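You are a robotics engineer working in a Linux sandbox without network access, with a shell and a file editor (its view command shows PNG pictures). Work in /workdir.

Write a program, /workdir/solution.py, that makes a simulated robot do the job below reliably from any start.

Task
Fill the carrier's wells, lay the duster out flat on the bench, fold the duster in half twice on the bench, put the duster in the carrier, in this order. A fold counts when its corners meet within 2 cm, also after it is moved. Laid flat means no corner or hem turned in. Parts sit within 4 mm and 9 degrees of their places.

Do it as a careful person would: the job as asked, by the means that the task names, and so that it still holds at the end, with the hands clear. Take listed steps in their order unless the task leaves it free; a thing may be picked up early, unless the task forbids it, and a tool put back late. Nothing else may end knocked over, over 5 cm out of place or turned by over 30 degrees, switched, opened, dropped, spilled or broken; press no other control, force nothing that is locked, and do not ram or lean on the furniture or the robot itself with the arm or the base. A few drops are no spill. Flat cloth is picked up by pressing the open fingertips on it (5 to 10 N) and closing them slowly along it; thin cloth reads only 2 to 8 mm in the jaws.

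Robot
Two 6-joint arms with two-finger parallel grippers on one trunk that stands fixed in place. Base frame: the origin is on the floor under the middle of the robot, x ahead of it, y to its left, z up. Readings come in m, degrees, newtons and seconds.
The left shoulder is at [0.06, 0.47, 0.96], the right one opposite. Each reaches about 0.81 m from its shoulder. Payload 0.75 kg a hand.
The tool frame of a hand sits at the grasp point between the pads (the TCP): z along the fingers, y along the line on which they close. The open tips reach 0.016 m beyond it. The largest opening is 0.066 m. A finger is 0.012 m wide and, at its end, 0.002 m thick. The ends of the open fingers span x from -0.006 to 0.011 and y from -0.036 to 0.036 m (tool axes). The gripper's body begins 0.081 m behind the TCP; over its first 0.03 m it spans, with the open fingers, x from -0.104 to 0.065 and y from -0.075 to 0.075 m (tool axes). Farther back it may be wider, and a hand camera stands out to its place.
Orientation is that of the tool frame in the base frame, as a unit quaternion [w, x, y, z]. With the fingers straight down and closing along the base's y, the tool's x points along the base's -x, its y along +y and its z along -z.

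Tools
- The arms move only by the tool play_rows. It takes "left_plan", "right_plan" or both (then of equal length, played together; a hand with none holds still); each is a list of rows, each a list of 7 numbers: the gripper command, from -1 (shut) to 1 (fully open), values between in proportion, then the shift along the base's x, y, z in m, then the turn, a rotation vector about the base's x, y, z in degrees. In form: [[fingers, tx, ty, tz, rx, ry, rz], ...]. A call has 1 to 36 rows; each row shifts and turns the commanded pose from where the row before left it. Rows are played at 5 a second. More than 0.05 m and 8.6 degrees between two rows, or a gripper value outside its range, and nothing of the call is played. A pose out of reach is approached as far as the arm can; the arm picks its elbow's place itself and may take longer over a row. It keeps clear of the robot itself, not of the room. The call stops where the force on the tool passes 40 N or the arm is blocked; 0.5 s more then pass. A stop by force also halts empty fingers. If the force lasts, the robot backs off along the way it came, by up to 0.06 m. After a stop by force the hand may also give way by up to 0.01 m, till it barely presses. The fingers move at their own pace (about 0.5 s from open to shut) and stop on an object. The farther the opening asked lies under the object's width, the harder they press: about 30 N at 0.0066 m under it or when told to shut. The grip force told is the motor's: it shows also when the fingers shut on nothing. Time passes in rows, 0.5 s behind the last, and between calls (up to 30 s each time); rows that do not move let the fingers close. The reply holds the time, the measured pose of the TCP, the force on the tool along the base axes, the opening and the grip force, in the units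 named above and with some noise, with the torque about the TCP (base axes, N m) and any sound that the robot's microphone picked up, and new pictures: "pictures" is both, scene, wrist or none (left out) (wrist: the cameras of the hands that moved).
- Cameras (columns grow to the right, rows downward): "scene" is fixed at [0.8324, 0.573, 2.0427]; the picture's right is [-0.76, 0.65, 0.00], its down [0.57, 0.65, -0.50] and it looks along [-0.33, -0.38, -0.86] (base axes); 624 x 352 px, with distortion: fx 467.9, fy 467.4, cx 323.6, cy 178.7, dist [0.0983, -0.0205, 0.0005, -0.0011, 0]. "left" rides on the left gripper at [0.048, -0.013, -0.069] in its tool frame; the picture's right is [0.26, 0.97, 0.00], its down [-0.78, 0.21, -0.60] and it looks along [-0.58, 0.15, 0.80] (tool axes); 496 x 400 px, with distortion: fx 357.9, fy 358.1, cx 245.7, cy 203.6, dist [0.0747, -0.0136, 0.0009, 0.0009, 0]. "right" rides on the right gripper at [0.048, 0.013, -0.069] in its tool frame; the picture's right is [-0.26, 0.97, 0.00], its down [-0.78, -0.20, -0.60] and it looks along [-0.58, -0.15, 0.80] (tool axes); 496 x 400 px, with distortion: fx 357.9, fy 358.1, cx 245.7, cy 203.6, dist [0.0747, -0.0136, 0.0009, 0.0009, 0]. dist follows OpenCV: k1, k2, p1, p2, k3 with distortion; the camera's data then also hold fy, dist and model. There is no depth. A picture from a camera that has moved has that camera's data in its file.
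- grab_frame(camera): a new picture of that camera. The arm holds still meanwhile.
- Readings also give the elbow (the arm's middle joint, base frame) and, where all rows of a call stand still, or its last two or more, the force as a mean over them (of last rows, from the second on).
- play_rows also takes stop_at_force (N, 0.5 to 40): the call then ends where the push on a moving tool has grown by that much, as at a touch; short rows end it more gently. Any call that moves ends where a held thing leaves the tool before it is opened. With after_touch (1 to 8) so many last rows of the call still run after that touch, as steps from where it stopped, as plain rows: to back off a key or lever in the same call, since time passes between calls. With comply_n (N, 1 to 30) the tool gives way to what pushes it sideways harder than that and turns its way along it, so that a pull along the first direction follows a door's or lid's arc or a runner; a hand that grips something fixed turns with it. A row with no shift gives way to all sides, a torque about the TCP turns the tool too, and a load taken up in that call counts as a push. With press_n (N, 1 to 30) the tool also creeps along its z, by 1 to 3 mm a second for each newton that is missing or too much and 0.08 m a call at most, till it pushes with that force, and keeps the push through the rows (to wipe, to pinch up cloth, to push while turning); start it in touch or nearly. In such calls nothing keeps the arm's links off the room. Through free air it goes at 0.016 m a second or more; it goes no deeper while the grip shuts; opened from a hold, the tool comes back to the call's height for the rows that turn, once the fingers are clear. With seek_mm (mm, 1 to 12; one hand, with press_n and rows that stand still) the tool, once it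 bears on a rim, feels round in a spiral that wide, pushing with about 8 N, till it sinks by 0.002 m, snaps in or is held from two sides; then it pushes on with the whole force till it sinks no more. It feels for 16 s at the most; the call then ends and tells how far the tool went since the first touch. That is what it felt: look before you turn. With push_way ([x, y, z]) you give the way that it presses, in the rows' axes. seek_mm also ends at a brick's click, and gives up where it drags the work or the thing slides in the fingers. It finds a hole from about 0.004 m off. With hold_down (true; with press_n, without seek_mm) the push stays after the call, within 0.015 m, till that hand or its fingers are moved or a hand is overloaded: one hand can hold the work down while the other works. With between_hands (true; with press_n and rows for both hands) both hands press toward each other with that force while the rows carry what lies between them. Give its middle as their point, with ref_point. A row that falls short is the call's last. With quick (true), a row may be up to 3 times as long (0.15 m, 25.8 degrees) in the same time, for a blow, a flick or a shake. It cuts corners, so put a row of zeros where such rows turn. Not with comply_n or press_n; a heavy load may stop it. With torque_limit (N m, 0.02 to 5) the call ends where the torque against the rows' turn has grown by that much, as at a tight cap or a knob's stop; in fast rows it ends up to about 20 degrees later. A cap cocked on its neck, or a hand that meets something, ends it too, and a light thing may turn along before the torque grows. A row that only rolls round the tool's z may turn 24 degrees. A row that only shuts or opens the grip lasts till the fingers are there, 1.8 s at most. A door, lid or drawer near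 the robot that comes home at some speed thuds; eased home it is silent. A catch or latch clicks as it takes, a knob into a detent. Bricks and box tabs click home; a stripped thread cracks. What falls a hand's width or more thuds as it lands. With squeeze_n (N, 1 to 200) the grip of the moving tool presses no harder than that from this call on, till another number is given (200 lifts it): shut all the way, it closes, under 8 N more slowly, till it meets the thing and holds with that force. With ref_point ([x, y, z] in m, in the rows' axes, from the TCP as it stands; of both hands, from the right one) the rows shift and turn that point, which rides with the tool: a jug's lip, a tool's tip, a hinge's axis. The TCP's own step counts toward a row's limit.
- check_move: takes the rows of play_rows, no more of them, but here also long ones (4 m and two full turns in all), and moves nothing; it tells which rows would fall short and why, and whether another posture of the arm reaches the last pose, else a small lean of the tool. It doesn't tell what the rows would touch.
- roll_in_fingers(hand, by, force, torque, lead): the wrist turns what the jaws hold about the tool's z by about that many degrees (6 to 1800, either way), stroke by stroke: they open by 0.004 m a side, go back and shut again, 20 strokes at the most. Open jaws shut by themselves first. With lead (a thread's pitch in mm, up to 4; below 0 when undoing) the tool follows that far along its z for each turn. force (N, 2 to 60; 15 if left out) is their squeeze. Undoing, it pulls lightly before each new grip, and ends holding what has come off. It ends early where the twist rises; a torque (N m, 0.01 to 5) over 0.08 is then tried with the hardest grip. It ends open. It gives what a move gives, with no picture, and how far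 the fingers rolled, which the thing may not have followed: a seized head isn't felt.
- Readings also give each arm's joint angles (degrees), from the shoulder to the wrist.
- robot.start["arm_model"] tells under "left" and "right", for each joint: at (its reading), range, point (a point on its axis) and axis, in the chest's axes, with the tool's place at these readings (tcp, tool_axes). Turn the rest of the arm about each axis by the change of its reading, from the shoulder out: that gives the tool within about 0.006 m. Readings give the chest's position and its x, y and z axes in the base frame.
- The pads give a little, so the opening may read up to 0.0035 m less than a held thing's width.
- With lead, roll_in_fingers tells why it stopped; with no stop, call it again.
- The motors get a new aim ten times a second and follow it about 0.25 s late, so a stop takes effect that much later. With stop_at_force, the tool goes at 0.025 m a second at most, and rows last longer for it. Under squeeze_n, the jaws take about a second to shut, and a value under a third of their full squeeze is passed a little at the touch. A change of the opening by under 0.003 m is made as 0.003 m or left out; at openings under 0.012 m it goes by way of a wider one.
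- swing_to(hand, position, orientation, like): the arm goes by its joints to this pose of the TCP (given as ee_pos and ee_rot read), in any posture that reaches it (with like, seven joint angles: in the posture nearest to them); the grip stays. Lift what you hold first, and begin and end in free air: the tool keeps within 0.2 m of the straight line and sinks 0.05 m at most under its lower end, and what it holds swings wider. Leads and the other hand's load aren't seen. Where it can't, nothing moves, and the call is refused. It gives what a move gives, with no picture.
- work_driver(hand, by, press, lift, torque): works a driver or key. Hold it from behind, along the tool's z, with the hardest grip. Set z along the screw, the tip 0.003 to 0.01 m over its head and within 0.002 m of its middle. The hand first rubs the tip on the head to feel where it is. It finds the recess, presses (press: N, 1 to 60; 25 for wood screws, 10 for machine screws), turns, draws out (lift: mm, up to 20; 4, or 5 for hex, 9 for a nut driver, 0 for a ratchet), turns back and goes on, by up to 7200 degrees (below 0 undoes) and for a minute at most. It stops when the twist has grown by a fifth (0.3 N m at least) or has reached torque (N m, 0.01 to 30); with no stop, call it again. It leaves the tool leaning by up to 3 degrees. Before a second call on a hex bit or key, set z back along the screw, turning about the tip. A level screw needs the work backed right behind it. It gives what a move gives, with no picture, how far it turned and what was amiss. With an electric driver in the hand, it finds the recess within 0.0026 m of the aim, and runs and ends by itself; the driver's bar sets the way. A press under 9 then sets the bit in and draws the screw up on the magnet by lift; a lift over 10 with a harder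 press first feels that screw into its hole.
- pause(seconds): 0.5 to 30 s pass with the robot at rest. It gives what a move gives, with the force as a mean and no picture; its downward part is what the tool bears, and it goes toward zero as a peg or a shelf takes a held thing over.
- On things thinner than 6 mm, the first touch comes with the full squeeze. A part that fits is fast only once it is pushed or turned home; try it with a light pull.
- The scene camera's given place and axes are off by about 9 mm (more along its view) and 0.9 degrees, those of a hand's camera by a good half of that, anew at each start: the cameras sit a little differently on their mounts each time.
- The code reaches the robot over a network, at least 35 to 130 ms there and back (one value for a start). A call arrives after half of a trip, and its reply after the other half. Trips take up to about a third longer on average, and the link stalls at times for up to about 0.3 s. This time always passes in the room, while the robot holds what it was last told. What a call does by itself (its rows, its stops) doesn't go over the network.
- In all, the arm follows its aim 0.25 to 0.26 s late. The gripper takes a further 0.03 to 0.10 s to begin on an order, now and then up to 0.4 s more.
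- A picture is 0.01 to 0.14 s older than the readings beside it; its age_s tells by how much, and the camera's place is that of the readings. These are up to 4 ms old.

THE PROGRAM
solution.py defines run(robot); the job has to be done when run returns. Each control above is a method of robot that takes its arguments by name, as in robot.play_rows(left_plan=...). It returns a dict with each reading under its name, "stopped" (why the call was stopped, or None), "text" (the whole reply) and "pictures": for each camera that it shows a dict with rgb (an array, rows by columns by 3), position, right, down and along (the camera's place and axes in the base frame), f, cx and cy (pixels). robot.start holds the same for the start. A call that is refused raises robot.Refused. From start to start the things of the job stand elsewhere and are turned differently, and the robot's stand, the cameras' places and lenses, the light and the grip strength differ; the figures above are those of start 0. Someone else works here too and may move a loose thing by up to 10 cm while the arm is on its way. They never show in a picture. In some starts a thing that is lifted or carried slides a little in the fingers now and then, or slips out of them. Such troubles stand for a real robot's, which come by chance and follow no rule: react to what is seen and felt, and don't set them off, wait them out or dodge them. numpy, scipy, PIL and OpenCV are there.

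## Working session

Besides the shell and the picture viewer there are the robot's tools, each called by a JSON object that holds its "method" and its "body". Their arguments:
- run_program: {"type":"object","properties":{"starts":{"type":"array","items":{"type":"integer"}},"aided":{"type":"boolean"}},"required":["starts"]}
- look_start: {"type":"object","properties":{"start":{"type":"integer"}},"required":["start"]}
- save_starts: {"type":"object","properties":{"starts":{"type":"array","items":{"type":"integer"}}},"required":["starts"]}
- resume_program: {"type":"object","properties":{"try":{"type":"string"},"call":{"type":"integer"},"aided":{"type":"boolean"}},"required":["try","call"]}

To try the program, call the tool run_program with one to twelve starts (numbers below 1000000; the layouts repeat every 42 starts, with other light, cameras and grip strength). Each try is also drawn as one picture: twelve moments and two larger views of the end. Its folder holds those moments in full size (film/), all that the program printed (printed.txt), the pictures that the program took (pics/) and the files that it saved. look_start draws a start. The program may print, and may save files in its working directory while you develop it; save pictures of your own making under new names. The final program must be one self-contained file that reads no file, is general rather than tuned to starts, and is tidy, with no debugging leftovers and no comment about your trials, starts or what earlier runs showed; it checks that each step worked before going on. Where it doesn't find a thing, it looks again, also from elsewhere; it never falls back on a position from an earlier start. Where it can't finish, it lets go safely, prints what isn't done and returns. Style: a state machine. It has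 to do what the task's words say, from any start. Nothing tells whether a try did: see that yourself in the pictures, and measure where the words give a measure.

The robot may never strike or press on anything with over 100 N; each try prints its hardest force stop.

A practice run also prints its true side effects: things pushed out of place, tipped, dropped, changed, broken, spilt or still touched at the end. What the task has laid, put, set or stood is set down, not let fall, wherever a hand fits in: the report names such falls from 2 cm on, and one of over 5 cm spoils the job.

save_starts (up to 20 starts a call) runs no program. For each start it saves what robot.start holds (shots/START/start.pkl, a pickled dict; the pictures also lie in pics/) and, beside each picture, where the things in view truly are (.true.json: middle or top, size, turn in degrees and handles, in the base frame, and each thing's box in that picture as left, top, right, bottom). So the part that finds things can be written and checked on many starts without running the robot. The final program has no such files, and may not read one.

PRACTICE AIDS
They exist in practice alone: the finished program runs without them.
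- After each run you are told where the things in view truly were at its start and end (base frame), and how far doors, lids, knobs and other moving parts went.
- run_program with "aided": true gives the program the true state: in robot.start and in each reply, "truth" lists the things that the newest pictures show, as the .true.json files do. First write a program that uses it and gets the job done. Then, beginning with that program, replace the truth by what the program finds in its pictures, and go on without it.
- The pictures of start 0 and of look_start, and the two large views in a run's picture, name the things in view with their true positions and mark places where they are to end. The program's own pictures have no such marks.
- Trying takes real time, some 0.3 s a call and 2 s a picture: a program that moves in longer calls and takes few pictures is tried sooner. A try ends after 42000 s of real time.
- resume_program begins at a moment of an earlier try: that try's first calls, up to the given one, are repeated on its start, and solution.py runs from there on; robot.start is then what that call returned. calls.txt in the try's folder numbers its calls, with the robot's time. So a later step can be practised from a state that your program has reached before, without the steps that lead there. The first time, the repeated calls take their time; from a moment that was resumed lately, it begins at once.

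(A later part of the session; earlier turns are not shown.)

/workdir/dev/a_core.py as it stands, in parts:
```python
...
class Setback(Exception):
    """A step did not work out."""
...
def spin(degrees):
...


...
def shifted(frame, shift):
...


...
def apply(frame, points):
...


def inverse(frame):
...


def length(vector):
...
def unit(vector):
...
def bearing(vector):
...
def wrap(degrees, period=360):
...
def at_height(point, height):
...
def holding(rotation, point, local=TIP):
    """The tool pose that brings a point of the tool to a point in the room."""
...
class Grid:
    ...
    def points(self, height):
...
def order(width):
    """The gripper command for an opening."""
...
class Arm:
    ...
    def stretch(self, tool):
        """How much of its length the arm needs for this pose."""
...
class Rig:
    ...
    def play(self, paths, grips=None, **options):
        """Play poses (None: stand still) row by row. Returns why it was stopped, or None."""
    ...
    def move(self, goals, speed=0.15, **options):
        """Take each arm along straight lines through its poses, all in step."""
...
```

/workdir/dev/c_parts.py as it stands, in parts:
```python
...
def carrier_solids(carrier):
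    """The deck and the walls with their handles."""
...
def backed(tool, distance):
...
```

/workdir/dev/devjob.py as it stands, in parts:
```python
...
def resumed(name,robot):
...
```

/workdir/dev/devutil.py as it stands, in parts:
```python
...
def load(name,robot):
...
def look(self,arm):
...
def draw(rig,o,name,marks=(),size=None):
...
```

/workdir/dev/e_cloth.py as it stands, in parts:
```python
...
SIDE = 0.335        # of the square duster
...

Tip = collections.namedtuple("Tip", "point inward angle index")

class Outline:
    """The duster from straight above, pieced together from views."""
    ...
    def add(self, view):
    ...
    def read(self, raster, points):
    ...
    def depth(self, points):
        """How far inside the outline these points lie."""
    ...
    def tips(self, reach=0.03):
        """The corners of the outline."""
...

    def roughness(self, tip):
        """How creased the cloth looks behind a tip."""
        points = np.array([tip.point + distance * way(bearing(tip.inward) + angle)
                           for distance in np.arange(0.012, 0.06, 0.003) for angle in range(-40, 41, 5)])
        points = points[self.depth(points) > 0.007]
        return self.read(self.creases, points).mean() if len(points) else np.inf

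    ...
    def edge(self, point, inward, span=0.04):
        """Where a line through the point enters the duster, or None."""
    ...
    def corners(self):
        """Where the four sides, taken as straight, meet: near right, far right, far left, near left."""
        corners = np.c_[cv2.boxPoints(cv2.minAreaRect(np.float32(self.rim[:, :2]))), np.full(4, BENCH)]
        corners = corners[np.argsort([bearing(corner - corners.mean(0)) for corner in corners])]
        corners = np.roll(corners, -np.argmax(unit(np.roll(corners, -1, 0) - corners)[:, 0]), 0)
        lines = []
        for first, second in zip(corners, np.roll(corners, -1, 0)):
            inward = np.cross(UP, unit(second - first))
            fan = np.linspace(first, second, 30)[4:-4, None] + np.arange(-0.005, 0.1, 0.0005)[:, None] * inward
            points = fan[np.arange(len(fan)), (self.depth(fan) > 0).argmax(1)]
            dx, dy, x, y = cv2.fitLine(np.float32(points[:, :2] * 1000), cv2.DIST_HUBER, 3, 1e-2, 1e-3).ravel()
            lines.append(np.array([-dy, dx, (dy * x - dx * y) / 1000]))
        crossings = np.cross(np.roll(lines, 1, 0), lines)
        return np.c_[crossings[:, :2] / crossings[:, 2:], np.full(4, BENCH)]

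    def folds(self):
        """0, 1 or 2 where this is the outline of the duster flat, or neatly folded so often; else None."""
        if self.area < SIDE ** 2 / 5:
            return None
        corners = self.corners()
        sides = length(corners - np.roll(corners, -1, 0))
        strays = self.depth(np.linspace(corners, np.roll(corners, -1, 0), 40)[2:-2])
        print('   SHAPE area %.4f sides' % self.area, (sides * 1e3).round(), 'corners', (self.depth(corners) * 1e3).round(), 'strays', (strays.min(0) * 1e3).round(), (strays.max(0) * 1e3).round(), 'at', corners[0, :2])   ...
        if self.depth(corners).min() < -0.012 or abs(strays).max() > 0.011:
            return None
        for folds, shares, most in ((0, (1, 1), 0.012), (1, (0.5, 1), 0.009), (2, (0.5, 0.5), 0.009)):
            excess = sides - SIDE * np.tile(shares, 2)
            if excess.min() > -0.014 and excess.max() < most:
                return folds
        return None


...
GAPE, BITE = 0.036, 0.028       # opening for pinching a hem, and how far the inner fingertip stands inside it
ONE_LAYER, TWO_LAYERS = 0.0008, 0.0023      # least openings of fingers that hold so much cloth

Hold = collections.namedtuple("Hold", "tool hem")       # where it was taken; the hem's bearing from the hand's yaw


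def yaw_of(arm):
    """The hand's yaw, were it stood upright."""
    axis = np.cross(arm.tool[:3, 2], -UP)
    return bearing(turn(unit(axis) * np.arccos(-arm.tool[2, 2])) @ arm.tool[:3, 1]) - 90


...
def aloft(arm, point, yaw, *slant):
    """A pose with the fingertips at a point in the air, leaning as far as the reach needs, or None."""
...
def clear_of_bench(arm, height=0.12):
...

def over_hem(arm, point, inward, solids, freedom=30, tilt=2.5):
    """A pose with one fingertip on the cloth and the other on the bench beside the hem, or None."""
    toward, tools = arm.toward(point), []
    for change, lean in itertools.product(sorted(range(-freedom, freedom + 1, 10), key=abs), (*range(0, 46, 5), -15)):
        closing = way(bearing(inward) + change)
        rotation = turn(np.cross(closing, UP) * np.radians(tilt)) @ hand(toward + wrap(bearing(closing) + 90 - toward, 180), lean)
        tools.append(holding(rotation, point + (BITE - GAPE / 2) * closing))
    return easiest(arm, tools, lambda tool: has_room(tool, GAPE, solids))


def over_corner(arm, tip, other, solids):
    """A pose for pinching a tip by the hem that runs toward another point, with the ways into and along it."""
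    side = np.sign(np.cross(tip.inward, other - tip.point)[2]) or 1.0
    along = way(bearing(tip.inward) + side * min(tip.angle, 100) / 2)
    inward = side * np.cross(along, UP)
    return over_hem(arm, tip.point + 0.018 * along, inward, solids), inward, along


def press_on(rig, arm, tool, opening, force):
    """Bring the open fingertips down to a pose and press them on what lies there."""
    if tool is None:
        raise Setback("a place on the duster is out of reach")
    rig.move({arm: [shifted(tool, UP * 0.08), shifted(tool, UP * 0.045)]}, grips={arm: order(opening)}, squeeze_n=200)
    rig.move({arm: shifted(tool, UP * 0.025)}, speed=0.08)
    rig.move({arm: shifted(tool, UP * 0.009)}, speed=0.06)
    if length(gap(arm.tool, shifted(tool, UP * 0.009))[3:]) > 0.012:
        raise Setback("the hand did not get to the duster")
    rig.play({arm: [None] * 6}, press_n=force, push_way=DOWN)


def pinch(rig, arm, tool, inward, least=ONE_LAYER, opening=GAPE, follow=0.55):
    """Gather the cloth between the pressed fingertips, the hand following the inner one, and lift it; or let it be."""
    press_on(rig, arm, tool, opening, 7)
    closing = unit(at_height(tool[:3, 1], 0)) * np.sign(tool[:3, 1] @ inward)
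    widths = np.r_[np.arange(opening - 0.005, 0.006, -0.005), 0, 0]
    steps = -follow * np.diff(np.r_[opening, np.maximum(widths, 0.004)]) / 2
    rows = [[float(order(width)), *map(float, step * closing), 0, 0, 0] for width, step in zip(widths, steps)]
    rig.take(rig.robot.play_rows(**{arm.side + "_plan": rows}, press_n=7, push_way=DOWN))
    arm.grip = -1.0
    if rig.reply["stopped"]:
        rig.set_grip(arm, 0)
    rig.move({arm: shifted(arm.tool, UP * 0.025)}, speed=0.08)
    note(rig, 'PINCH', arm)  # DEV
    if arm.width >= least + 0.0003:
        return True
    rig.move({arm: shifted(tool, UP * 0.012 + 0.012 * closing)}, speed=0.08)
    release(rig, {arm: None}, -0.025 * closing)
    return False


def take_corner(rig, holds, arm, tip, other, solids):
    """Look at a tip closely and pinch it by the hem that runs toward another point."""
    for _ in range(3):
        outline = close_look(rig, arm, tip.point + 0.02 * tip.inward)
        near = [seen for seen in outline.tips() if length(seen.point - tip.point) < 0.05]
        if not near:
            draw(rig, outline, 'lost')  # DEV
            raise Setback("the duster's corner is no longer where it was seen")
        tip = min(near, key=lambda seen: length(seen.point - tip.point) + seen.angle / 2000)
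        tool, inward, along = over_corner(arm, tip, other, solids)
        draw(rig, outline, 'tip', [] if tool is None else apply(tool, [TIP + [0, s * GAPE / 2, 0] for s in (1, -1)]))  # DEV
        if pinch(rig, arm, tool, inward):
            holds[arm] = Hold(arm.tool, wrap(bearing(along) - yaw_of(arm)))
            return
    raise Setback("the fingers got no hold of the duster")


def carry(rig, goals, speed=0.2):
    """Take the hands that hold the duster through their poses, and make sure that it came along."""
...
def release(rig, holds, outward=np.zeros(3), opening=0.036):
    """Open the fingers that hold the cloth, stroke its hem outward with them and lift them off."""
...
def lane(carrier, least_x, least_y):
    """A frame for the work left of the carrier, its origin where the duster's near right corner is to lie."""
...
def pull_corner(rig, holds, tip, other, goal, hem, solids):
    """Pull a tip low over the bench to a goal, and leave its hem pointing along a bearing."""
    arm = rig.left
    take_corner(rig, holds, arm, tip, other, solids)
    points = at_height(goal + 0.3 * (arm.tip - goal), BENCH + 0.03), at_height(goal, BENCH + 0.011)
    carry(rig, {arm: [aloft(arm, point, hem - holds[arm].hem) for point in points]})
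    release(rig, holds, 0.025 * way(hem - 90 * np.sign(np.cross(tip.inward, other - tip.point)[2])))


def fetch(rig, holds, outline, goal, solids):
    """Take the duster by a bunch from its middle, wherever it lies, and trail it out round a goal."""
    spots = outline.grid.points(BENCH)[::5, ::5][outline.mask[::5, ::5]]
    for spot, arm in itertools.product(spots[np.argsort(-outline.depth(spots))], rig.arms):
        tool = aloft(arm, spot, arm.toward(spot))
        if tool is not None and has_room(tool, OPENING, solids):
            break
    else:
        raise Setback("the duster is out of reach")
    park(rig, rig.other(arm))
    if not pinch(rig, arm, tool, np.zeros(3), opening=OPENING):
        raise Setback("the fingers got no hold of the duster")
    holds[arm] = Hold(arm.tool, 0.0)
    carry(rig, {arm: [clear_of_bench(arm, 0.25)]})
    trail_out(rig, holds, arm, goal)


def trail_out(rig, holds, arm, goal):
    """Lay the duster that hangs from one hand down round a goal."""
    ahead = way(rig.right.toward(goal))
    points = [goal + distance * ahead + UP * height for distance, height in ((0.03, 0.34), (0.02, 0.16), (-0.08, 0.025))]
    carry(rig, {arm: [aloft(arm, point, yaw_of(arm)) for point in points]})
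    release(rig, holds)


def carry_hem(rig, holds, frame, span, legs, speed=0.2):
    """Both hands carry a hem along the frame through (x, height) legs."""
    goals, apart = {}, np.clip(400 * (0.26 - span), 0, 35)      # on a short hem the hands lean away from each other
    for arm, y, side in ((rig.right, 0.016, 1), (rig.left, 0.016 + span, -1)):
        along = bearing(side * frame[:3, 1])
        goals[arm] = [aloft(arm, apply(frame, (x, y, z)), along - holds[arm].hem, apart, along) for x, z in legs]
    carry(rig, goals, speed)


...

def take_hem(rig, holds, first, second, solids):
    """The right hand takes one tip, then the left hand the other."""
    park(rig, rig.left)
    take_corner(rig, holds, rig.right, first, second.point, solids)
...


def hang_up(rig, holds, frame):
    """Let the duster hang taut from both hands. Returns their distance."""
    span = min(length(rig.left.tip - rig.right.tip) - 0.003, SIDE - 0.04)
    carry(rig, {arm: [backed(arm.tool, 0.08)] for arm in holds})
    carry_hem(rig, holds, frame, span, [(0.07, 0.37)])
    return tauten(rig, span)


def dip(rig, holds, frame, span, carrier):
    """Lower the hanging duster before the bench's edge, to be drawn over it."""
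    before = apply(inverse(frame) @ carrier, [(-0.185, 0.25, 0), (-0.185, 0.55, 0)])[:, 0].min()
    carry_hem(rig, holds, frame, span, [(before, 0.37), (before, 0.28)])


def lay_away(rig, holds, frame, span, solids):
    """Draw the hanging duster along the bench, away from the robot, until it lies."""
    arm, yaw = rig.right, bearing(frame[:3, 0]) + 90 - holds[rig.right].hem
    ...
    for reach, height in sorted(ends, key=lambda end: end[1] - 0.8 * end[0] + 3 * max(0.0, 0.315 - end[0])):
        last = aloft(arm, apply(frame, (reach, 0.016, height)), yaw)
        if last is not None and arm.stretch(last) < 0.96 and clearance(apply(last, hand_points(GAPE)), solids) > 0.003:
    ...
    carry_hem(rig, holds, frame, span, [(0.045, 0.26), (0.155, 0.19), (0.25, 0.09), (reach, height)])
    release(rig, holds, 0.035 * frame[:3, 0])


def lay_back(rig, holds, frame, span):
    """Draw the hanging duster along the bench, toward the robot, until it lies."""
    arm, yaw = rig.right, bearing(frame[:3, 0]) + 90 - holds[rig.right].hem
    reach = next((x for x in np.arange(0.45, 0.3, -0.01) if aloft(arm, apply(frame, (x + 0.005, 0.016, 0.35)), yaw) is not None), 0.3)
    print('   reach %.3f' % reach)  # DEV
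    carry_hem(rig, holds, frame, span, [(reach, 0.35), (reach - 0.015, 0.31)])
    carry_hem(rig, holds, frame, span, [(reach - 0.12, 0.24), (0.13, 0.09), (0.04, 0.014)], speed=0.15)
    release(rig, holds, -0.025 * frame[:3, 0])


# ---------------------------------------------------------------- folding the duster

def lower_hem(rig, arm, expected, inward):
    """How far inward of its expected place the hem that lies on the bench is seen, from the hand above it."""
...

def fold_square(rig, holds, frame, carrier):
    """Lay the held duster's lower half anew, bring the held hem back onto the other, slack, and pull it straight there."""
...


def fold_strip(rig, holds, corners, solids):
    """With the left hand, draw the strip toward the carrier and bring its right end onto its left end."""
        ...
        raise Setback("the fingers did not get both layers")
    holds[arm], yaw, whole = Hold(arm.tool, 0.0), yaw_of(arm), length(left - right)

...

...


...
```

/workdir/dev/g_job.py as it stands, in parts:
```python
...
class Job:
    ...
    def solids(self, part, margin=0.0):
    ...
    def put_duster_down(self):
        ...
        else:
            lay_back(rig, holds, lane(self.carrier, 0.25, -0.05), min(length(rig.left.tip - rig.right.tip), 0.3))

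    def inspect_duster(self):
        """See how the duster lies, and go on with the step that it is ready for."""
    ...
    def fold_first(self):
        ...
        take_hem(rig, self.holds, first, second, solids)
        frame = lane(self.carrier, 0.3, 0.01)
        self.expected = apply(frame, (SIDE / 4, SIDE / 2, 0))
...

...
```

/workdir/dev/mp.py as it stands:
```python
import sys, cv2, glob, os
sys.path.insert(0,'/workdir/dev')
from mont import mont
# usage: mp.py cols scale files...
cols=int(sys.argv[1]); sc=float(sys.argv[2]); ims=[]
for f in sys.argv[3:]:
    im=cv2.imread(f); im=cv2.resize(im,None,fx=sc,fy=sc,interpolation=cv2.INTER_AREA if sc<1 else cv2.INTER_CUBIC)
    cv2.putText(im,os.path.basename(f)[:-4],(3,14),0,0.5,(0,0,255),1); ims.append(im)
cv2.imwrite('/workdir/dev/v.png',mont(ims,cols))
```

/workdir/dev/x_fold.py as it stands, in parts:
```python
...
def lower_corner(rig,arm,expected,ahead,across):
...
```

```bash
cd /workdir && cat dev/devjob.py dev/devutil.py dev/sol_cloth.py dev/shown.sh dev/d_setup.py
```

```text
from devutil import *
from g_job import *
hook_outline(Outline)
START=os.getcwd().split('start')[-1]
def resumed(name,robot):
    job=Job.__new__(Job); got=load(name,robot)
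    if isinstance(got[1],dict): job.rig=got[0]; job.__dict__.update(got[1])
    else:
        job.rig,job.calibration=got[:2]; job.parts=make_parts(); job.waiting=[]
        for p in job.parts: p.frame=well_frame(job.carrier,p.name); p.fallen=False; p.handled=True
    for k,v in DEFAULTS().items(): job.__dict__.setdefault(k,v)
    job.setbacks=collections.Counter(); numbered(job.rig.robot); return job
def DEFAULTS(): return dict(holds={},folds=None,outline=None,expected=None,marks=[],held=None,goals=None)
def keep(job,name): save(name+'_'+START,job.rig,{k:v for k,v in job.__dict__.items() if k not in('rig','setbacks')})
Arm.balance=np.ones(3,np.float32)
def shot(rig,arm,name): cv2.imwrite('g%s.png'%name,np.uint8(np.clip(rig.look(arm).rgb[...,::-1],0,255)))
def tilt(T,axis,deg): return holding(turn(axis*np.radians(deg))@T[:3,:3],apply(T,TIP))
def variant():
    k=int(open('/workdir/ck/variant').read()); open('/workdir/ck/variant','w').write(str(k+1)); return k
def tcorners(rig):
    return np.array(truth_of(rig.robot.grab_frame(camera='scene'))['duster']['own_corners'])

def checkpoint(job):
    rig=job.rig; rob=rig.robot; rep=rig.reply; rig.robot=None; rig.reply={k:v for k,v in rep.items() if k!='pictures'}
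    d={k:v for k,v in job.__dict__.items() if k not in('rig','setbacks')}; job.calibration.sightings=[]
    os.makedirs('ck',exist_ok=True); pickle.dump((rig,d),__import__('gzip').open('ck/%d.pkl.gz'%rob.n,'wb',1)); rig.robot=rob; rig.reply=rep
    print('STATE folds',job.folds,'t=%.0f'%rep['time'])
builtins.checkpoint=checkpoint
def again(run,call,robot):
    """the job as it was after an inspection; returns it and its next state"""
    job=Job.__new__(Job); job.rig,d=pickle.load(__import__('gzip').open('/workdir/runs/%s/ck/%d.pkl.gz'%(run,call))); job.__dict__.update(d)
    for k,v in DEFAULTS().items(): job.__dict__.setdefault(k,v)
    job.rig.robot=Proxy(robot,call); job.setbacks=collections.Counter(); numbered(job.rig.robot)
    return job,{None:job.open_duster,0:job.fold_first,1:job.fold_second,2:job.stow_duster}[job.folds]

def watch_pinches(job):
    """a picture after every closing"""
    real=job.rig.robot._r
    class W:
        def __getattr__(s,n): return getattr(real,n)
        def play_rows(s,**k):
            side='left' if 'left_plan' in k else 'right'; closing='press_n' in k and k[side+'_plan'][-1][0]<-0.99
            r=real.play_rows(**k,**({'pictures':'wrist'} if closing else {}))
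            if closing: cv2.imwrite('g%03dshut_%.0f.png'%(job.rig.robot.n,r[side+'_gripper_width']*1e4),np.uint8(r['pictures'][side]['rgb'][70:370,100:400,::-1]))
            return r
    job.rig.robot._r=W()

def trace_legs(job,split=True):
    import e_cloth
    real=e_cloth.carry
    def carry(rig,goals,speed=0.2):
        n=len(next(iter(goals.values())))
        for g in ([{a:t[i:i+1] for a,t in goals.items()} for i in range(n)] if split else [goals]):
            real(rig,g,speed); c=tcorners(rig)
            print('LEG',*[((a.tip-UP*BENCH)*1e3).round().astype(int) for a in goals],'|',*((c-UP*BENCH)*1e3).round().astype(int))
    e_cloth.carry=carry

def guarded(f):
    def run(robot):
        quiet()
        try: f(robot)
        except Exception:
            import traceback; print('CRASH',' | '.join(l.strip() for l in traceback.format_exc().split('\n')[-9:] if '^^' not in l and l.strip())[-420:],file=sys.__stdout__)
    return run
import sys, pickle, time, os, copy
from a_core import *
np.set_printoptions(precision=4,suppress=True,linewidth=200)
def quiet():
    sys.stdout=open('log.txt','w',buffering=1)
def truth_of(reply):
    return {t['name']:t for t in reply.get('truth',[])}
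def pack(view):
    v=copy.copy(view); v.rgb=view.rgb.astype(np.uint8); return v
def unpack(v):
    v.rgb=v.rgb.astype(np.float32); return v
class Proxy:
    """counts calls; logs them"""
    def __init__(self,robot,n=0):
        self._r=robot; self.n=n; self.start=robot.start; self.Refused=robot.Refused; self.last=None; self.verbose=False
    def __getattr__(self,name):
        if name.startswith('_'): raise AttributeError(name)
        f=getattr(self._r,name)
        def g(**k):
            self.n+=1
            r=f(**k); self.last=r
            if self.verbose or r.get('stopped'): print('   STOP',str(r.get('stopped'))[11:90])
            if 'out of reach' in r.get('text',''): print('   #%d'%self.n,[l for l in r['text'].split('\n') if 'out of reach' in l])
            return r
        return g
def save(name,rig,*more):
    rob=rig.robot; rig.robot=None; rep=rig.reply; rig.reply={k:v for k,v in rep.items() if k!='pictures'}
    os.makedirs('/workdir/ck',exist_ok=True)
    pickle.dump((rob.n,os.path.basename(os.getcwd()),rig,more),open('/workdir/ck/%s.pkl'%name,'wb'))
    rig.robot=rob; rig.reply=rep
    print('CHECKPOINT',name,'try',os.path.basename(os.getcwd()),'call',rob.n,file=sys.__stdout__); print('CHECKPOINT',name,rob.n)
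def load(name,robot):
    n,_,rig,more=pickle.load(open('/workdir/ck/%s.pkl'%name,'rb'))
    rig.robot=Proxy(robot,n)
    return (rig,)+more
def duster(rig,say=''):
    r=rig.robot.grab_frame(camera='scene'); d=truth_of(r).get('duster')
    if d: print(say,'#%d'%rig.robot.n,'open',d['lies_open'],'top',d['top_z'],'own',d['own_corners'],{k:v for k,v in d.items() if k not in('name','centre','corners','top_z','own_corners','lies_open','box')})
    return d

_look=Rig.look
def look(self,arm):
    v=_look(self,arm); os.makedirs('views',exist_ok=True); w=copy.copy(v); w.rgb=cv2.imencode('.png',np.uint8(np.clip(v.rgb,0,255)))[1]; w.clear=np.packbits(v.clear)
    w.width=arm.width; w.truth=truth_of(self.reply)
    pickle.dump(w,open('views/%03d_%s.pkl'%(self.robot.n,arm.side[0]),'wb')); return v
Rig.look=look
def getview(f):
    v=pickle.load(open(f,'rb')); v.rgb=cv2.imdecode(v.rgb,1).astype(np.float32); v.clear=np.unpackbits(v.clear).reshape(v.rgb.shape[:2])>0; return v
import builtins
_print=builtins.print
def numbered(proxy):
    builtins.print=lambda *a,**k:_print('%3d'%proxy.n,*a,**k)

def note(rig,say,arm,goal=None):
    T=arm.tool
    print('  ',say,arm.side[0],'t=%.0f'%rig.reply['time'],'tip',arm.tip.round(3),'lean %.0f'%np.degrees(np.arccos(-T[2,2])),'str %.2f'%arm.stretch(T),'F',arm.force,'w %.1f'%(arm.width*1e3),'' if goal is None else 'miss %s'%(gap(T,goal)[3:]*1e3).round(),(rig.reply['stopped'] or '')[:60])
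def true_duster(rig):
    d=truth_of(rig.reply).get('duster')
    return (np.array(d['own_corners']),d) if d else (None,None)
def draw(rig,o,name,marks=(),size=None):
    big=o.grid.shape[0]>300; size=size or (480 if big else 300)
    im=np.ascontiguousarray(o.rgb[...,::-1]); lo=np.zeros(2)
    if big and o.area>0:
        m=o.grid.cells(o.middle).astype(int); h=int(0.24/o.grid.step); lo=np.maximum(m-h,0); im=im[lo[0]:lo[0]+2*h,lo[1]:lo[1]+2*h]
    k=size/im.shape[0]; im=cv2.resize(im,None,fx=k,fy=k,interpolation=cv2.INTER_CUBIC)
    im=np.ascontiguousarray(im[::-1,::-1]); H=np.array(im.shape[:2])
    P=lambda p:tuple(int(v) for v in (H-(o.grid.cells(p)-lo+0.5)*k)[::-1])
    for t in o.tips(): cv2.line(im,P(t.point),P(t.point+t.inward*0.012),(255,0,0),1); cv2.putText(im,'%d/%.0f'%(t.angle,min(o.roughness(t),99)),P(t.point-t.inward*0.012),0,0.4,(255,0,0),1)
    c,d=true_duster(rig)
    if c is not None:
        for i,q in enumerate(c): cv2.circle(im,P(q),3,(0,0,255),1); cv2.putText(im,str(i),P(q-0.004),0,0.4,(0,0,255),1)
        if big: print('   TRUE open',d['lies_open'],'top',d['top_z'],'pairs(01 12 23 30 02 13)',np.round([length(c[i]-c[j])*1e3 for i,j in ((0,1),(1,2),(2,3),(3,0),(0,2),(1,3))]),'z',((c[:,2]-BENCH)*1e3).round())
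    for q in marks: cv2.drawMarker(im,P(q),(0,160,0),0,8)

    cv2.imwrite('%s_%04d_%s.png'%('top' if big else 'near',rig.robot.n,name),im)
    if big:
        os.makedirs('outl',exist_ok=True); pickle.dump((o.grid.low,o.grid.step,np.float16(o.colour),np.float16(o.creases),np.packbits(o.known),c,d),__import__('gzip').open('outl/%04d_%s.pkl.gz'%(rig.robot.n,name),'wb',1))
builtins.note=note; builtins.draw=draw
def hook_outline(Outline):
    _add=Outline.add
    def add(self,view):
        f,seen=self.grid.unwarp(view,view.rgb,self.height)
        if not hasattr(self,'rgb'): self.rgb=np.zeros(self.grid.shape+(3,),np.uint8)
        m=seen&~self.known; self.rgb[m]=np.clip(f[m],0,255)
        return _add(self,view)
    Outline.add=add
import sys; sys.path.insert(0,'/workdir/dev')
from devjob import *
def run(robot):
    quiet(); job=resumed({'0':'filledb_0'}.get(START,'filled_'+START),robot); job.patience=7; job.run(job.inspect_duster)
#!/bin/bash
# usage: shown.sh n cols scale globs...   (the n newest runs)
cd /workdir; n=$1; c=$2; s=$3; shift 3; f=""
for d in $(ls -dtr runs/*_start* | tail -$n); do echo "== $d"; cut -c1-${W:-200} $d/log.txt | grep -E "${P:-.}" | tail -${N:-40}
for g in "$@"; do case $g in last:*) IFS=: read _ k p <<<"$g"; f="$f $(ls $d/pics/*$p.png 2>/dev/null | tail -$k)";; first:*) IFS=: read _ j k p <<<"$g"; f="$f $(ls $d/pics/*$p.png 2>/dev/null | tail -n +$j | head -$k)";; *) f="$f $(ls $d/$g 2>/dev/null)";; esac; done; done
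if [ -n "${f// /}" ]; then python3 dev/mp.py $c $s $f; else python3 -c "import cv2,numpy as np; cv2.imwrite('/workdir/dev/v.png',np.zeros((8,8,3),np.uint8))"; fi
from a_core import *


# ---------------------------------------------------------------- getting ready

def park(rig, *arms):
    """Take the hands up, then back beside the shoulders."""
    goals = {}
    for arm in arms:
        side = np.sign(arm.shoulder[1])
        rest = pose(hand(10 * side), (arm.shoulder[0] + 0.27, arm.shoulder[1] + 0.06 * side, BENCH + 0.27))
        lifted = shifted(arm.tool, UP * max(0.0, BENCH + 0.2 - arm.tool[2, 3]))
        while arm.stretch(lifted) > 0.97:
            lifted = shifted(lifted, -0.01 * way(arm.toward(lifted[:3, 3])))
        goals[arm] = [lifted, rest]
    rig.move(goals, speed=0.2)


def viewpoint(arm, point, distance, yaw=0.0, lean=0.0, sway=0.0, floor=BENCH + 0.15, spot=(0.0, -0.1)):
    """A pose within reach that shows the point, as near as may be to the one asked for."""
    toward = arm.toward(point)
    for more in range(0, 70, 4):
        for sign in (1, -1):
            for farther in (0.0, 0.04, 0.08, 0.12, 0.18):
                rotation = turn(way(toward) * np.radians(sway)) @ hand(toward + yaw, lean + sign * more, toward)
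                tool = arm.aiming(rotation, point, distance + farther, spot)
                if tool[2, 3] > floor and rotation[2, 2] < -0.6 and arm.reaches(tool):
                    return tool
    raise Setback("no pose shows that place")


def calibrate_fingers(rig, calibration, arm):
    """Find the camera's place on the hand, from the fingertips against the bare bench."""
    side = np.sign(arm.shoulder[1])
    for x, y, yaw in ((0.55, 0.1, 0), (0.56, 0.25, -20), (0.5, 0.0, -40), (0.5, 0.4, 0), (0.55, 0.0, 20)):
        place = (x, y * side + (0.0 if side > 0 else -0.2), BENCH + 0.19)
        tool = pose(hand(arm.toward(place) + yaw * side, 12), place)
        if arm.reaches(tool):
            rig.move({arm: tool}, speed=0.2)
            if calibration.add_fingertips(arm, rig.look(arm)):
                return
    raise Setback("the fingertips are not seen")


def guess_carrier(rig):
    """Roughly where the carrier stands: from the scene camera, else from the right hand's."""
    low, high = (0.15, -0.8), (0.85, 0.5)
    carrier, score = search_carrier(rig.look_scene(), low, high, range(-180, 180, 4))
    if score > 8:
        return carrier
    for x, y in ((0.4, -0.35), (0.4, -0.15), (0.4, -0.55), (0.6, -0.35), (0.6, -0.1), (0.4, 0.05)):
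        rig.move({rig.right: viewpoint(rig.right, (x, y, BENCH), 0.42, lean=-15)}, speed=0.2)
        carrier, score = search_carrier(rig.look(rig.right), low, high, range(-180, 180, 4))
        if score > 9.5:
            return carrier
    raise Setback("the carrier is not found")


def calibrate_arm(rig, calibration, arm, carrier, angles):
    """Look at the wells' rings from several sides."""
    seen = 0
    for distance, yaw, lean, sway in angles:
        if calibration.place is not None:
            carrier = calibration.carrier
        middle, heading = apply(carrier, WELLS_MIDDLE), bearing(carrier[:3, 0])
        rig.move({arm: viewpoint(arm, middle, distance, yaw, lean, sway, spot=(0.0, -0.15))}, speed=0.2)
        seen += calibration.add_rings(arm, rig.look(arm), middle - 0.22, middle + 0.22, heading + np.arange(-12, 13, 4))
    if seen < 3:
        raise Setback("the wells' rings are not seen")


RIGHT_ANGLES = ((0.32, -10, -15, 0), (0.26, -70, -10, 15), (0.26, -20, 20, -15), (0.26, 40, -5, -12),
                (0.24, 0, -30, 10), (0.25, -35, 5, 25), (0.24, -10, 0, 0))
LEFT_ANGLES = ((0.32, 0, 0, 0), (0.32, -35, 0, 0), (0.32, 30, 0, 0), (0.36, 0, 15, 20), (0.3, -10, 10, -20))
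```

```bash
cd /workdir && sed -n 300,335p dev/e_cloth.py; python3 - <<'E'
import pickle,numpy as np
lay=pickle.load(open('/workdir/ck/layouts.pkl','rb'))
for k,f in lay.items():
    c=f[:3,:3]@[0,0.065,0]+f[:3,3]; print(k,'%.3f %.3f %5.1f'%(c[0],c[1],np.degrees(np.arctan2(f[1,0],f[0,0]))),end=' | ' if k%4<3 else '\n')
E
```

```text
            holds[arm] = Hold(arm.tool, wrap(bearing(along) - yaw_of(arm)))
            return
    raise Setback("the fingers got no hold of the duster")


def carry(rig, goals, speed=0.2):
    """Take the hands that hold the duster through their poses, and make sure that it came along."""
    if any(tool is None for tools in goals.values() for tool in tools):
        raise Setback("a place is out of reach")
    widths = {arm: arm.width for arm in goals}
    rig.move(goals, speed)
    for arm, tools in goals.items():
        note(rig, 'carried', arm, tools[-1])  # DEV
        if arm.width < ONE_LAYER <= widths[arm]:
            raise Setback("the duster slipped out of the fingers")
        if length(gap(arm.tool, tools[-1])[3:]) > 0.04:
            raise Setback("a hand that carries the duster was held up")


def release(rig, holds, outward=np.zeros(3), opening=0.036):
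    """Open the fingers that hold the cloth, stroke its hem outward with them and lift them off."""
    rig.play({arm: [None] * 3 for arm in holds}, dict.fromkeys(holds, order(opening)))
    ends = {arm: aloft(arm, arm.tip + outward, yaw_of(arm)) for arm in holds}
    rig.move({arm: arm.tool if end is None else end for arm, end in ends.items()}, speed=0.08)
    rig.move({arm: clear_of_bench(arm) for arm in holds}, grips=dict.fromkeys(holds, 1.0))
    holds.clear()


# ---------------------------------------------------------------- laying the duster out

HAND_OVER = np.array([0.04, 0.27, 0.0])     # a spot beside the carrier that both hands reach


def lane(carrier, least_x, least_y):
    """A frame for the work left of the carrier, its origin where the duster's near right corner is to lie."""
    frame = holding(spin(min(bearing(carrier[:3, 0]), 0.0)), apply(carrier, (0.21, 0.225, 0)), np.array([SIDE, 0, 0]))
0 0.409 -0.129   5.0 | 1 0.389 -0.210  -3.0 | 2 0.392 -0.229  -5.0 | 3 0.347 -0.264  -5.0
4 0.382 -0.161  -3.0 | 5 0.362 -0.169  -7.0 | 6 0.398 -0.181  -4.0 | 7 0.397 -0.207  -3.0
8 0.387 -0.119  -3.0 | 9 0.353 -0.231  -4.0 | 10 0.346 -0.259  -6.0 | 11 0.379 -0.198  -4.0
12 0.354 -0.156  -4.0 | 13 0.395 -0.292   2.0 | 14 0.395 -0.208   6.0 | 15 0.347 -0.189  -5.0
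16 0.366 -0.186  -4.0 | 17 0.425 -0.270   5.0 | 18 0.380 -0.199   1.0 | 19 0.386 -0.218  -6.0
20 0.400 -0.148   6.0 | 21 0.380 -0.115  -3.0 | 22 0.404 -0.266   1.0 | 23 0.391 -0.150  -3.0
24 0.409 -0.187   2.0 | 25 0.383 -0.230   3.0 | 26 0.420 -0.266   2.0 | 27 0.395 -0.203  -1.0
28 0.405 -0.204   0.0 | 29 0.403 -0.198   2.0 | 30 0.414 -0.193   3.0 | 31 0.371 -0.159  -1.0
32 0.399 -0.129  -4.0 | 33 0.409 -0.261   3.0 | 34 0.427 -0.288   2.0 | 35 0.381 -0.211  -6.0
36 0.385 -0.217   3.0 | 37 0.421 -0.279   3.0 | 38 0.382 -0.254  -6.0 | 39 0.367 -0.167  -3.0
40 0.404 -0.243   4.0 | 41 0.427 -0.267   3.0 | 
```

```bash
cd /workdir && cat > dev/t41.py <<'E'
import sys,pickle,glob; sys.path.insert(0,'/workdir/dev')
from devjob import *
lay=pickle.load(open('/workdir/ck/layouts.pkl','rb'))
start=pickle.load(open(glob.glob('/workdir/shots/*/start.pkl')[0],'rb'))
L,R=Arm('left',start),Arm('right',start)
print(R.shoulder,R.span,R.wrist,np.degrees(R.limits).round().tolist())
for k in (0,8,21,32,20,23,12,31,5,3,10,13,34,17):
    c=lay[k]; f=lane(c,0.25,0.0); S=carrier_solids(c); out=[]
    for arm,y,s in ((R,0,1),(L,SIDE,-1)):
        for dx,dy in ((0,0),(0.02,0.02),(0.04,0.04),(-0.02,0)):
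            p=apply(f,(0.008+dx,y+dy,0)); T=over_hem(arm,p,s*f[:3,1],S,tilt=3)
            out.append('--' if T is None else '%d/%d/%.2f'%(wrap(bearing(T[:3,1])-bearing(f[:3,1]),180),np.degrees(np.arccos(-T[2,2])),arm.stretch(T)))
    print(k,f[:2,3],*out)
E
python3 dev/t41.py
```

```text
[ 0.0599 -0.4699  0.96  ] 0.6058148916574679 [-0.0001 -0.     -0.1997] [[-175.0, 175.0], [-104.0, 70.0], [2.0, 178.0], [-175.0, 175.0], [-105.0, 126.0], [-175.0, 175.0]]
0 [0.2693 0.0487] 0/3/0.93 0/20/0.93 10/30/0.93 0/3/0.92 0/3/0.39 0/3/0.41 0/3/0.44 0/3/0.36
8 [0.2705 0.0473] 0/3/0.93 0/25/0.93 10/35/0.92 0/3/0.92 0/3/0.42 0/3/0.44 0/3/0.47 0/3/0.39
21 [0.2635 0.0513] 0/3/0.93 0/25/0.93 10/35/0.93 0/3/0.92 0/3/0.41 0/3/0.43 0/3/0.46 0/3/0.38
32 [0.2855 0.0393] 0/3/0.92 0/20/0.93 10/30/0.93 0/3/0.91 0/3/0.46 0/3/0.48 0/3/0.51 0/3/0.43
20 [0.2571 0.0331] 0/3/0.90 0/5/0.93 0/30/0.93 0/3/0.88 0/3/0.38 0/3/0.40 0/3/0.42 0/3/0.35
23 [0.2745 0.0163] 0/3/0.88 0/3/0.93 0/20/0.93 0/3/0.87 0/3/0.45 0/3/0.47 0/3/0.49 0/3/0.42
12 [0.25   0.0117] 0/3/0.86 0/3/0.90 0/10/0.92 -30/20/0.83 0/3/0.42 0/3/0.44 0/3/0.46 0/3/0.39
31 [0.25   0.0031] 0/3/0.85 0/3/0.89 0/5/0.92 -9/15/0.85 0/3/0.40 0/3/0.42 0/3/0.44 0/3/0.38
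5 [0.2574 0.005 ] 0/3/0.85 0/3/0.89 0/5/0.93 0/3/0.84 0/3/0.47 0/3/0.49 0/3/0.51 0/3/0.44
3 [ 0.2581 -0.0015] 0/3/0.84 0/3/0.89 0/3/0.93 0/3/0.83 0/3/0.45 0/3/0.47 0/3/0.49 0/3/0.42
10 [ 0.259  -0.0017] 0/3/0.84 0/3/0.89 0/3/0.93 0/3/0.83 0/3/0.46 0/3/0.48 0/3/0.51 0/3/0.43
13 [0.2643 0.    ] 0/3/0.85 0/3/0.90 0/5/0.93 0/3/0.84 0/3/0.42 0/3/0.43 0/3/0.45 0/3/0.39
34 [0.2963 0.    ] 0/3/0.87 0/3/0.92 0/15/0.92 0/3/0.86 0/3/0.46 0/3/0.48 0/3/0.50 0/3/0.44
17 [0.2853 0.    ] 0/3/0.87 0/3/0.91 0/10/0.93 0/3/0.85 0/3/0.45 0/3/0.46 0/3/0.48 0/3/0.42
```

```bash
cd /workdir && cp dev/e_cloth.py dev/old/e_cloth_c8.py && cp dev/g_job.py dev/old/g_job_c8.py && python3 - <<'E'
import re
s=open('dev/e_cloth.py').read()
def sub(a,b,new):
    global s
    i=s.index(a); j=s.index(b,i+1); s=s[:i]+new+s[j:]
sub('Hold = collections','def yaw_of','''# Where a hold was taken, the bearings (from the hand's yaw) of the hem that it carries and of the way out of the
# cloth, and how much of that hem's length it takes up.
Hold = collections.namedtuple("Hold", "tool hem outward inset", defaults=(0.0, 90.0, 0.034))


''')
s=s.replace("def over_hem(arm, point, inward, solids, freedom=30, tilt=2.5)","def over_hem(arm, point, inward, solids, freedom=30, tilt=3.0)")
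s=s.replace("opening=GAPE, follow=0.55)","opening=GAPE, follow=0.7)")
sub('def over_corner','def press_on','''def over_corner(arm, tip, other, solids):
    """A pose for pinching a tip, its way into the cloth, and the way of the hem that runs toward another point.

    The fingers close along that hem if the arm can reach so, else across it."""
    side = np.sign(np.cross(tip.inward, other - tip.point)[2]) or 1.0
    along = way(bearing(tip.inward) + side * min(tip.angle, 100) / 2)
    across = side * np.cross(along, UP)
    tool = over_hem(arm, tip.point + MARGIN * across, along, solids, 20)
    if tool is not None:
        return tool, along, along
    return over_hem(arm, tip.point + 0.018 * along, across, solids), across, along


''')
s=s.replace("ONE_LAYER, TWO_LAYERS","MARGIN = 0.008      # between a corner's hold and the hem that it carries\nONE_LAYER, TWO_LAYERS",1)
s=s.replace("release(rig, {arm: None}, -0.025 * closing)","release(rig, {arm: Hold(tool, outward=bearing(-closing) - yaw_of(arm))})")
s=s.replace('''        tip = min(near, key=lambda seen: length(seen.point - tip.point) + seen.angle / 2000)
''','''        tip = outline.sharpened(min(near, key=lambda seen: length(seen.point - tip.point) + seen.angle / 2000))
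''')
s=s.replace('''            holds[arm] = Hold(arm.tool, wrap(bearing(along) - yaw_of(arm)))
            return''','''            yaw = yaw_of(arm)
            holds[arm] = Hold(arm.tool, bearing(along) - yaw, bearing(-inward) - yaw, 0.024 + 0.01 * (inward @ along))
            return''')
s=s.replace('''    def roughness(self, tip):''','''    def sharpened(self, tip):
        """The tip where its two flanks meet, if they are straight enough for that."""
        offsets = np.arange(0.007, 0.04, self.grid.step) / self.grid.step
        flanks = [self.rim[(tip.index + side * offsets.astype(int)) % len(self.rim)] for side in (1, -1)]
        point = crossing(*map(straight, flanks))
        if not length(point - tip.point) < 0.006:
            return tip
        back, ahead = (unit(flank.mean(0) - point) for flank in flanks)
        return Tip(point, unit(back + ahead), np.degrees(np.arccos(back @ ahead)), tip.index)

    def roughness(self, tip):''')
s=s.replace('''Tip = collections.namedtuple(''','''def straight(points):
    """The line on the bench (a x + b y + c = 0) that fits these points."""
    dx, dy, x, y = cv2.fitLine(np.float32(points[:, :2] * 1000), cv2.DIST_HUBER, 3, 1e-2, 1e-3).ravel()
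    return np.array([-dy, dx, (dy * x - dx * y) / 1000])


def crossing(first, second):
    x, y, w = np.cross(first, second)
    return np.array([x / (w or 1e-9), y / (w or 1e-9), BENCH])


Tip = collections.namedtuple(''')
sub('''            points = fan[np.arange''','''    def folds''','''            lines.append(straight(fan[np.arange(len(fan)), (self.depth(fan) > 0).argmax(1)]))
        return np.array([crossing(lines[i - 1], lines[i]) for i in range(4)])

''')
sub('def release','# ---------------------------------------------------------------- laying','''def release(rig, holds):
    """Open the fingers that hold the cloth, stroke its hem outward with the inner ones and lift them off."""
    rig.play({arm: [None] * 3 for arm in holds}, dict.fromkeys(holds, order(GAPE)))
    strokes = {}
    for arm, hold in holds.items():
        outward = yaw_of(arm) + hold.outward
        tools = [aloft(arm, arm.tip + out * way(outward) - UP * down, yaw_of(arm), lean, outward) for out, down, lean in STROKE]
        strokes[arm] = [arm.tool if tool is None else tool for tool in tools]
    rig.move(strokes, speed=0.08)
    rig.move({arm: clear_of_bench(arm) for arm in holds}, grips=dict.fromkeys(holds, 1.0))
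    holds.clear()


STROKE = ((0.012, 0.002, 8), (0.045, 0.003, 8))


''')
sub('''    release(rig, holds, 0.025 * way(hem''','def fetch','''    release(rig, holds)


''')
sub('def carry_hem','def take_hem','''def hem_span(holds):
    """The distance of hands that hold a whole hem between them."""
    return SIDE - sum(hold.inset for hold in holds.values())


def carry_hem(rig, holds, frame, span, legs, speed=0.2):
    """Both hands carry a hem along the frame. A leg is (x, height) or, with the tips leaning, (x, height, lean, toward)."""
    goals, apart = {}, np.clip(400 * (0.26 - span), 0, 35)      # on a short hem the hands lean away from each other
    for arm, y, side in ((rig.right, 0.0, 1), (rig.left, span, -1)):
        ahead, goals[arm] = bearing(frame[:3, 0]), []
        for x, z, lean, toward in ((*leg, apart, 90)[:4] for leg in legs):
            goals[arm].append(aloft(arm, apply(frame, (x, y + holds[rig.right].inset, z)),
                                    ahead + side * 90 - holds[arm].hem, lean, ahead + side * toward))
    carry(rig, goals, speed)


def put_hem(rig, holds, frame, span):
    """Set the held hem down along the frame's y axis, drawn straight, so that its corners fall outward."""
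    carry_hem(rig, holds, frame, span, [(MARGIN + 0.02, 0.04, 25, 90)], speed=0.1)
    carry_hem(rig, holds, shifted(frame, -0.006 * frame[:3, 1]), span + 0.012, [(MARGIN, 0.014, 25, 90)], speed=0.06)
    release(rig, holds)


def tauten(rig, span, most):
    """Draw the left hand away, to a hem's length or until the cloth between the hands is taut. Returns their distance."""
    left, right = rig.left, rig.right
    away, pulls = unit(at_height(left.tip - right.tip, 0)), []
    while span < most - 0.01 and len(pulls) < 20:
        before = length(left.tip - right.tip)
        carry(rig, {left: [shifted(left.tool, away * 0.012)]}, speed=0.08)
        pulls.append((right.force - left.force) @ away / 2)
        span = length(left.tip - right.tip)
        print('   SPAN %.3f gain %.3f pull %.1f' % (span, span - before, pulls[-1]))  # DEV
        if span - before < 0.006 or pulls[-1] - pulls[0] > 2.5:
            return span - 0.008
    return most


''')
sub('def hang_up','def lay_away','''def hang_up(rig, holds, frame):
    """Let the duster hang taut from both hands. Returns their distance."""
    span = min(length(rig.left.tip - rig.right.tip) - 0.003, hem_span(holds))
    carry(rig, {arm: [backed(arm.tool, 0.08)] for arm in holds})
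    carry_hem(rig, holds, frame, span, [(0.07, 0.38)])
    return tauten(rig, span, hem_span(holds))


def dip(rig, holds, frame, span, carrier):
    """Lower the hanging duster before the bench's edge, to be drawn over it."""
    before = apply(inverse(frame) @ carrier, [(-0.185, 0.25, 0), (-0.185, 0.55, 0)])[:, 0].min()
    carry_hem(rig, holds, frame, span, [(before, 0.38), (before, 0.3)])


''')
s=s.replace("last = aloft(arm, apply(frame, (reach, 0.016, height)), yaw)","last = aloft(arm, apply(frame, (reach, holds[arm].inset, height)), yaw)")
s=s.replace("release(rig, holds, 0.035 * frame[:3, 0])","release(rig, holds)")
sub('def lay_back','# ---------------------------------------------------------------- folding','''def lay_back(rig, holds, frame, span):
    """Draw the hanging duster along the bench, toward the robot, until it lies."""
    arm, yaw = rig.right, bearing(frame[:3, 0]) + 90 - holds[rig.right].hem
    for reach in np.arange(0.45, 0.25, -0.01):
        if aloft(arm, apply(frame, (reach + 0.005, holds[arm].inset, 0.35)), yaw) is not None:
            break
    print('   reach %.3f' % reach)  # DEV
    carry_hem(rig, holds, frame, span, [(reach - 0.03, 0.37), (reach, 0.35)])
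    carry_hem(rig, holds, frame, span, [(reach - 0.02, 0.31), (reach - 0.12, 0.24), (0.09, 0.1)], speed=0.15)
    put_hem(rig, holds, frame, span)


''')
sub('def fold_square','def fold_strip','''def lower_corner(rig, arm, expected, ahead, across):
    """The corner that lies on the bench, seen from the hand above it, or None while the carried cloth hides it."""
    outline = Outline(expected, 0.09, 0.001).add(rig.look(arm))

    def offset(point, inward, half):
        found = [outline.edge(point + s * np.cross(UP, inward), inward, 0.05) for s in np.arange(-half, half, 0.002)]
        found = [(edge - point) @ inward for edge in found if edge is not None]
        return np.median(found) if len(found) > 2 else None

    hem = offset(expected + 0.03 * across, ahead, 0.012)
    flank = None if hem is None else offset(expected + (hem + 0.012) * ahead, across, 0.007)
    draw(rig, outline, 'hem', [expected] + ([] if flank is None else [expected + hem * ahead + flank * across])); print('   CORNER', arm.side, hem, flank)  # DEV
    return None if flank is None else expected + hem * ahead + flank * across


def fold_square(rig, holds, frame, carrier):
    """Lay the held duster's lower half anew, and bring the held hem back onto the corners that are seen lying there."""
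    span, ahead, across = hem_span(holds), frame[:3, 0], frame[:3, 1]
    carry(rig, {arm: [backed(arm.tool, 0.08)] for arm in holds})
    dip(rig, holds, frame, span, carrier)
    carry_hem(rig, holds, frame, span, [(-0.02, 0.28), (0.09, 0.23), (0.17, 0.175)], speed=0.15)
    carry_hem(rig, holds, frame, span, [(0.2, 0.16)], speed=0.06)
    for legs in ([(0.15, 0.125, 20), (0.065, 0.07, 45)], [(0.04, 0.06, 45)], [(0.015, 0.055, 45)]):
        carry_hem(rig, holds, frame, span, [(*leg, 145) for leg in legs], speed=0.1)
        right = lower_corner(rig, rig.right, apply(frame, (0, 0, 0)), ahead, across)
        left = lower_corner(rig, rig.left, apply(frame, (0, SIDE, 0)), ahead, -across)
        if right is not None and left is not None:
            put_hem(rig, holds, holding(spin(bearing(left - right) - 90), (left + right) / 2, np.array([0, SIDE / 2, 0])), span)
            return
    raise Setback("the duster's lower corners are not seen")


''')
s=s.replace("Hold(arm.tool, 0.0), yaw_of(arm), length","Hold(arm.tool, outward=bearing(-along) - yaw_of(arm)), yaw_of(arm), length").replace("Hold(arm.tool, 0.0)","Hold(arm.tool)")
open('dev/e_cloth.py','w').write(s)
s=open('dev/g_job.py').read()
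s=s.replace("0.25, -0.05)","0.26, 0.0)").replace("lane(self.carrier, 0.3, 0.01)","lane(self.carrier, 0.3, 0.0)")
open('dev/g_job.py','w').write(s)
E
cat > solution.py <<'E'
import sys; sys.path.insert(0,'/workdir/dev')
from devjob import *
@guarded
def run(robot):
    job=resumed('cyc3_13',robot); rig=job.rig; o=job.outline; q=o.corners()
    a,b=[min(o.tips(),key=lambda t:length(t.point-q[i])) for i in (0,3)]
    frame=lane(job.carrier,0.26,0.0); take_hem(rig,job.holds,a,b,job.solids(None)); span=hang_up(rig,job.holds,frame); lay_back(rig,job.holds,frame,span)
    job.expected=apply(frame,(SIDE/2,SIDE/2,0)); st=job.inspect_duster()
    if job.folds==0: st=st(); st=st()
E
```

```text
(no output)
```

{"method": "resume_program", "body": {"try": "075_start13", "call": 398, "aided": true}}

```text
start 13: the program ran to its end; ended at 716 s after 33 calls; force stops 0; side effects: none; picture: runs/096_start13/film.png
truly, at the start (base frame, m): screen spray middle [0.601, -0.429, 0.796], turned -87.0 degrees; contact cleaner middle [0.593, -0.299, 0.791], turned -87.0 degrees; dusting brush middle [0.585, -0.174, 0.784], turned -87.0 degrees; heat paste middle [0.605, -0.494, 0.767], turned -87.0 degrees; solder dispenser middle [0.597, -0.364, 0.775], turned -87.0 degrees; fuse pack middle [0.589, -0.234, 0.77], turned -87.0 degrees; duster middle [0.482, 0.097, 0.761], its own corners [[0.456, 0.102, 0.741], [0.404, 0.032, 0.761], [0.609, 0.074, 0.741], [0.515, 0.204, 0.742]], 24% lying open; bench top [0.582, -0.272, 0.74], turned -88.0 degrees; carrier top [0.395, -0.292, 0.744], turned -88.0 degrees; house-call carrier middle [0.397, -0.357, 0.757], turned -88.0 degrees; long steel tray middle [0.595, -0.334, 0.746], turned -87.0 degrees
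truly, at the end (base frame, m): screen spray middle [0.473, -0.434, 0.796], turned -135.0 degrees; contact cleaner middle [0.475, -0.498, 0.791], turned -103.0 degrees; dusting brush middle [0.404, -0.436, 0.784], turned -144.0 degrees; heat paste middle [0.407, -0.499, 0.767], turned 175.0 degrees; solder dispenser middle [0.335, -0.439, 0.775], turned -95.0 degrees; fuse pack middle [0.336, -0.502, 0.77], turned -88.0 degrees; duster middle [0.429, 0.166, 0.742], its own corners [[0.264, 0.331, 0.741], [0.265, 0.002, 0.745], [0.597, -0.001, 0.741], [0.549, 0.321, 0.742]], 96% lying open; bench top [0.582, -0.272, 0.74], turned -88.0 degrees; carrier top [0.396, -0.292, 0.744], turned -88.0 degrees; house-call carrier middle [0.398, -0.357, 0.757], turned -88.0 degrees; folded blue t-shirt middle [0.484, -0.759, 0.769], turned -87.0 degrees; folded blue t-shirt middle [0.491, -0.766, 0.749], turned -90.0 degrees; blue lead middle [0.421, 0.507, 0.743]; blue plug middle [0.552, 0.513, 0.746], turned -88.0 degrees; long steel tray middle [0.595, -0.334, 0.746], turned -86.0 degrees; white lead middle [0.419, 0.562, 0.743]
```

```bash
cd /workdir && P='^[0-9]+ +([^c ]|c[^a])' W=185 N=60 dev/shown.sh 1 4 1 'top_*.png' 'near_*hem.png'
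```

```text
== runs/096_start13
407    PINCH r t=672 tip [ 0.277 -0.052  0.764] lean 3 str 0.76 F [ 0.7 -0.2 -3.2] w 1.9  
415    PINCH l t=685 tip [0.27  0.227 0.765] lean 3 str 0.52 F [ 0.1  0.3 -3. ] w 1.9  
417    reach 0.360
431    SHAPE area 0.1061 sides [335. 321. 330. 330.] corners [ -2.  -7. -37.  -9.] strays [ -3. -29. -23.  -3.] [2. 4. 6. 2.] at [0.2753 0.0034]
431    TRUE open 0.96 top 0.76 pairs(01 12 23 30 02 13) [329. 332. 326. 285. 470. 427.] z [1. 5. 1. 2.]
431 STATE folds None t=716
```

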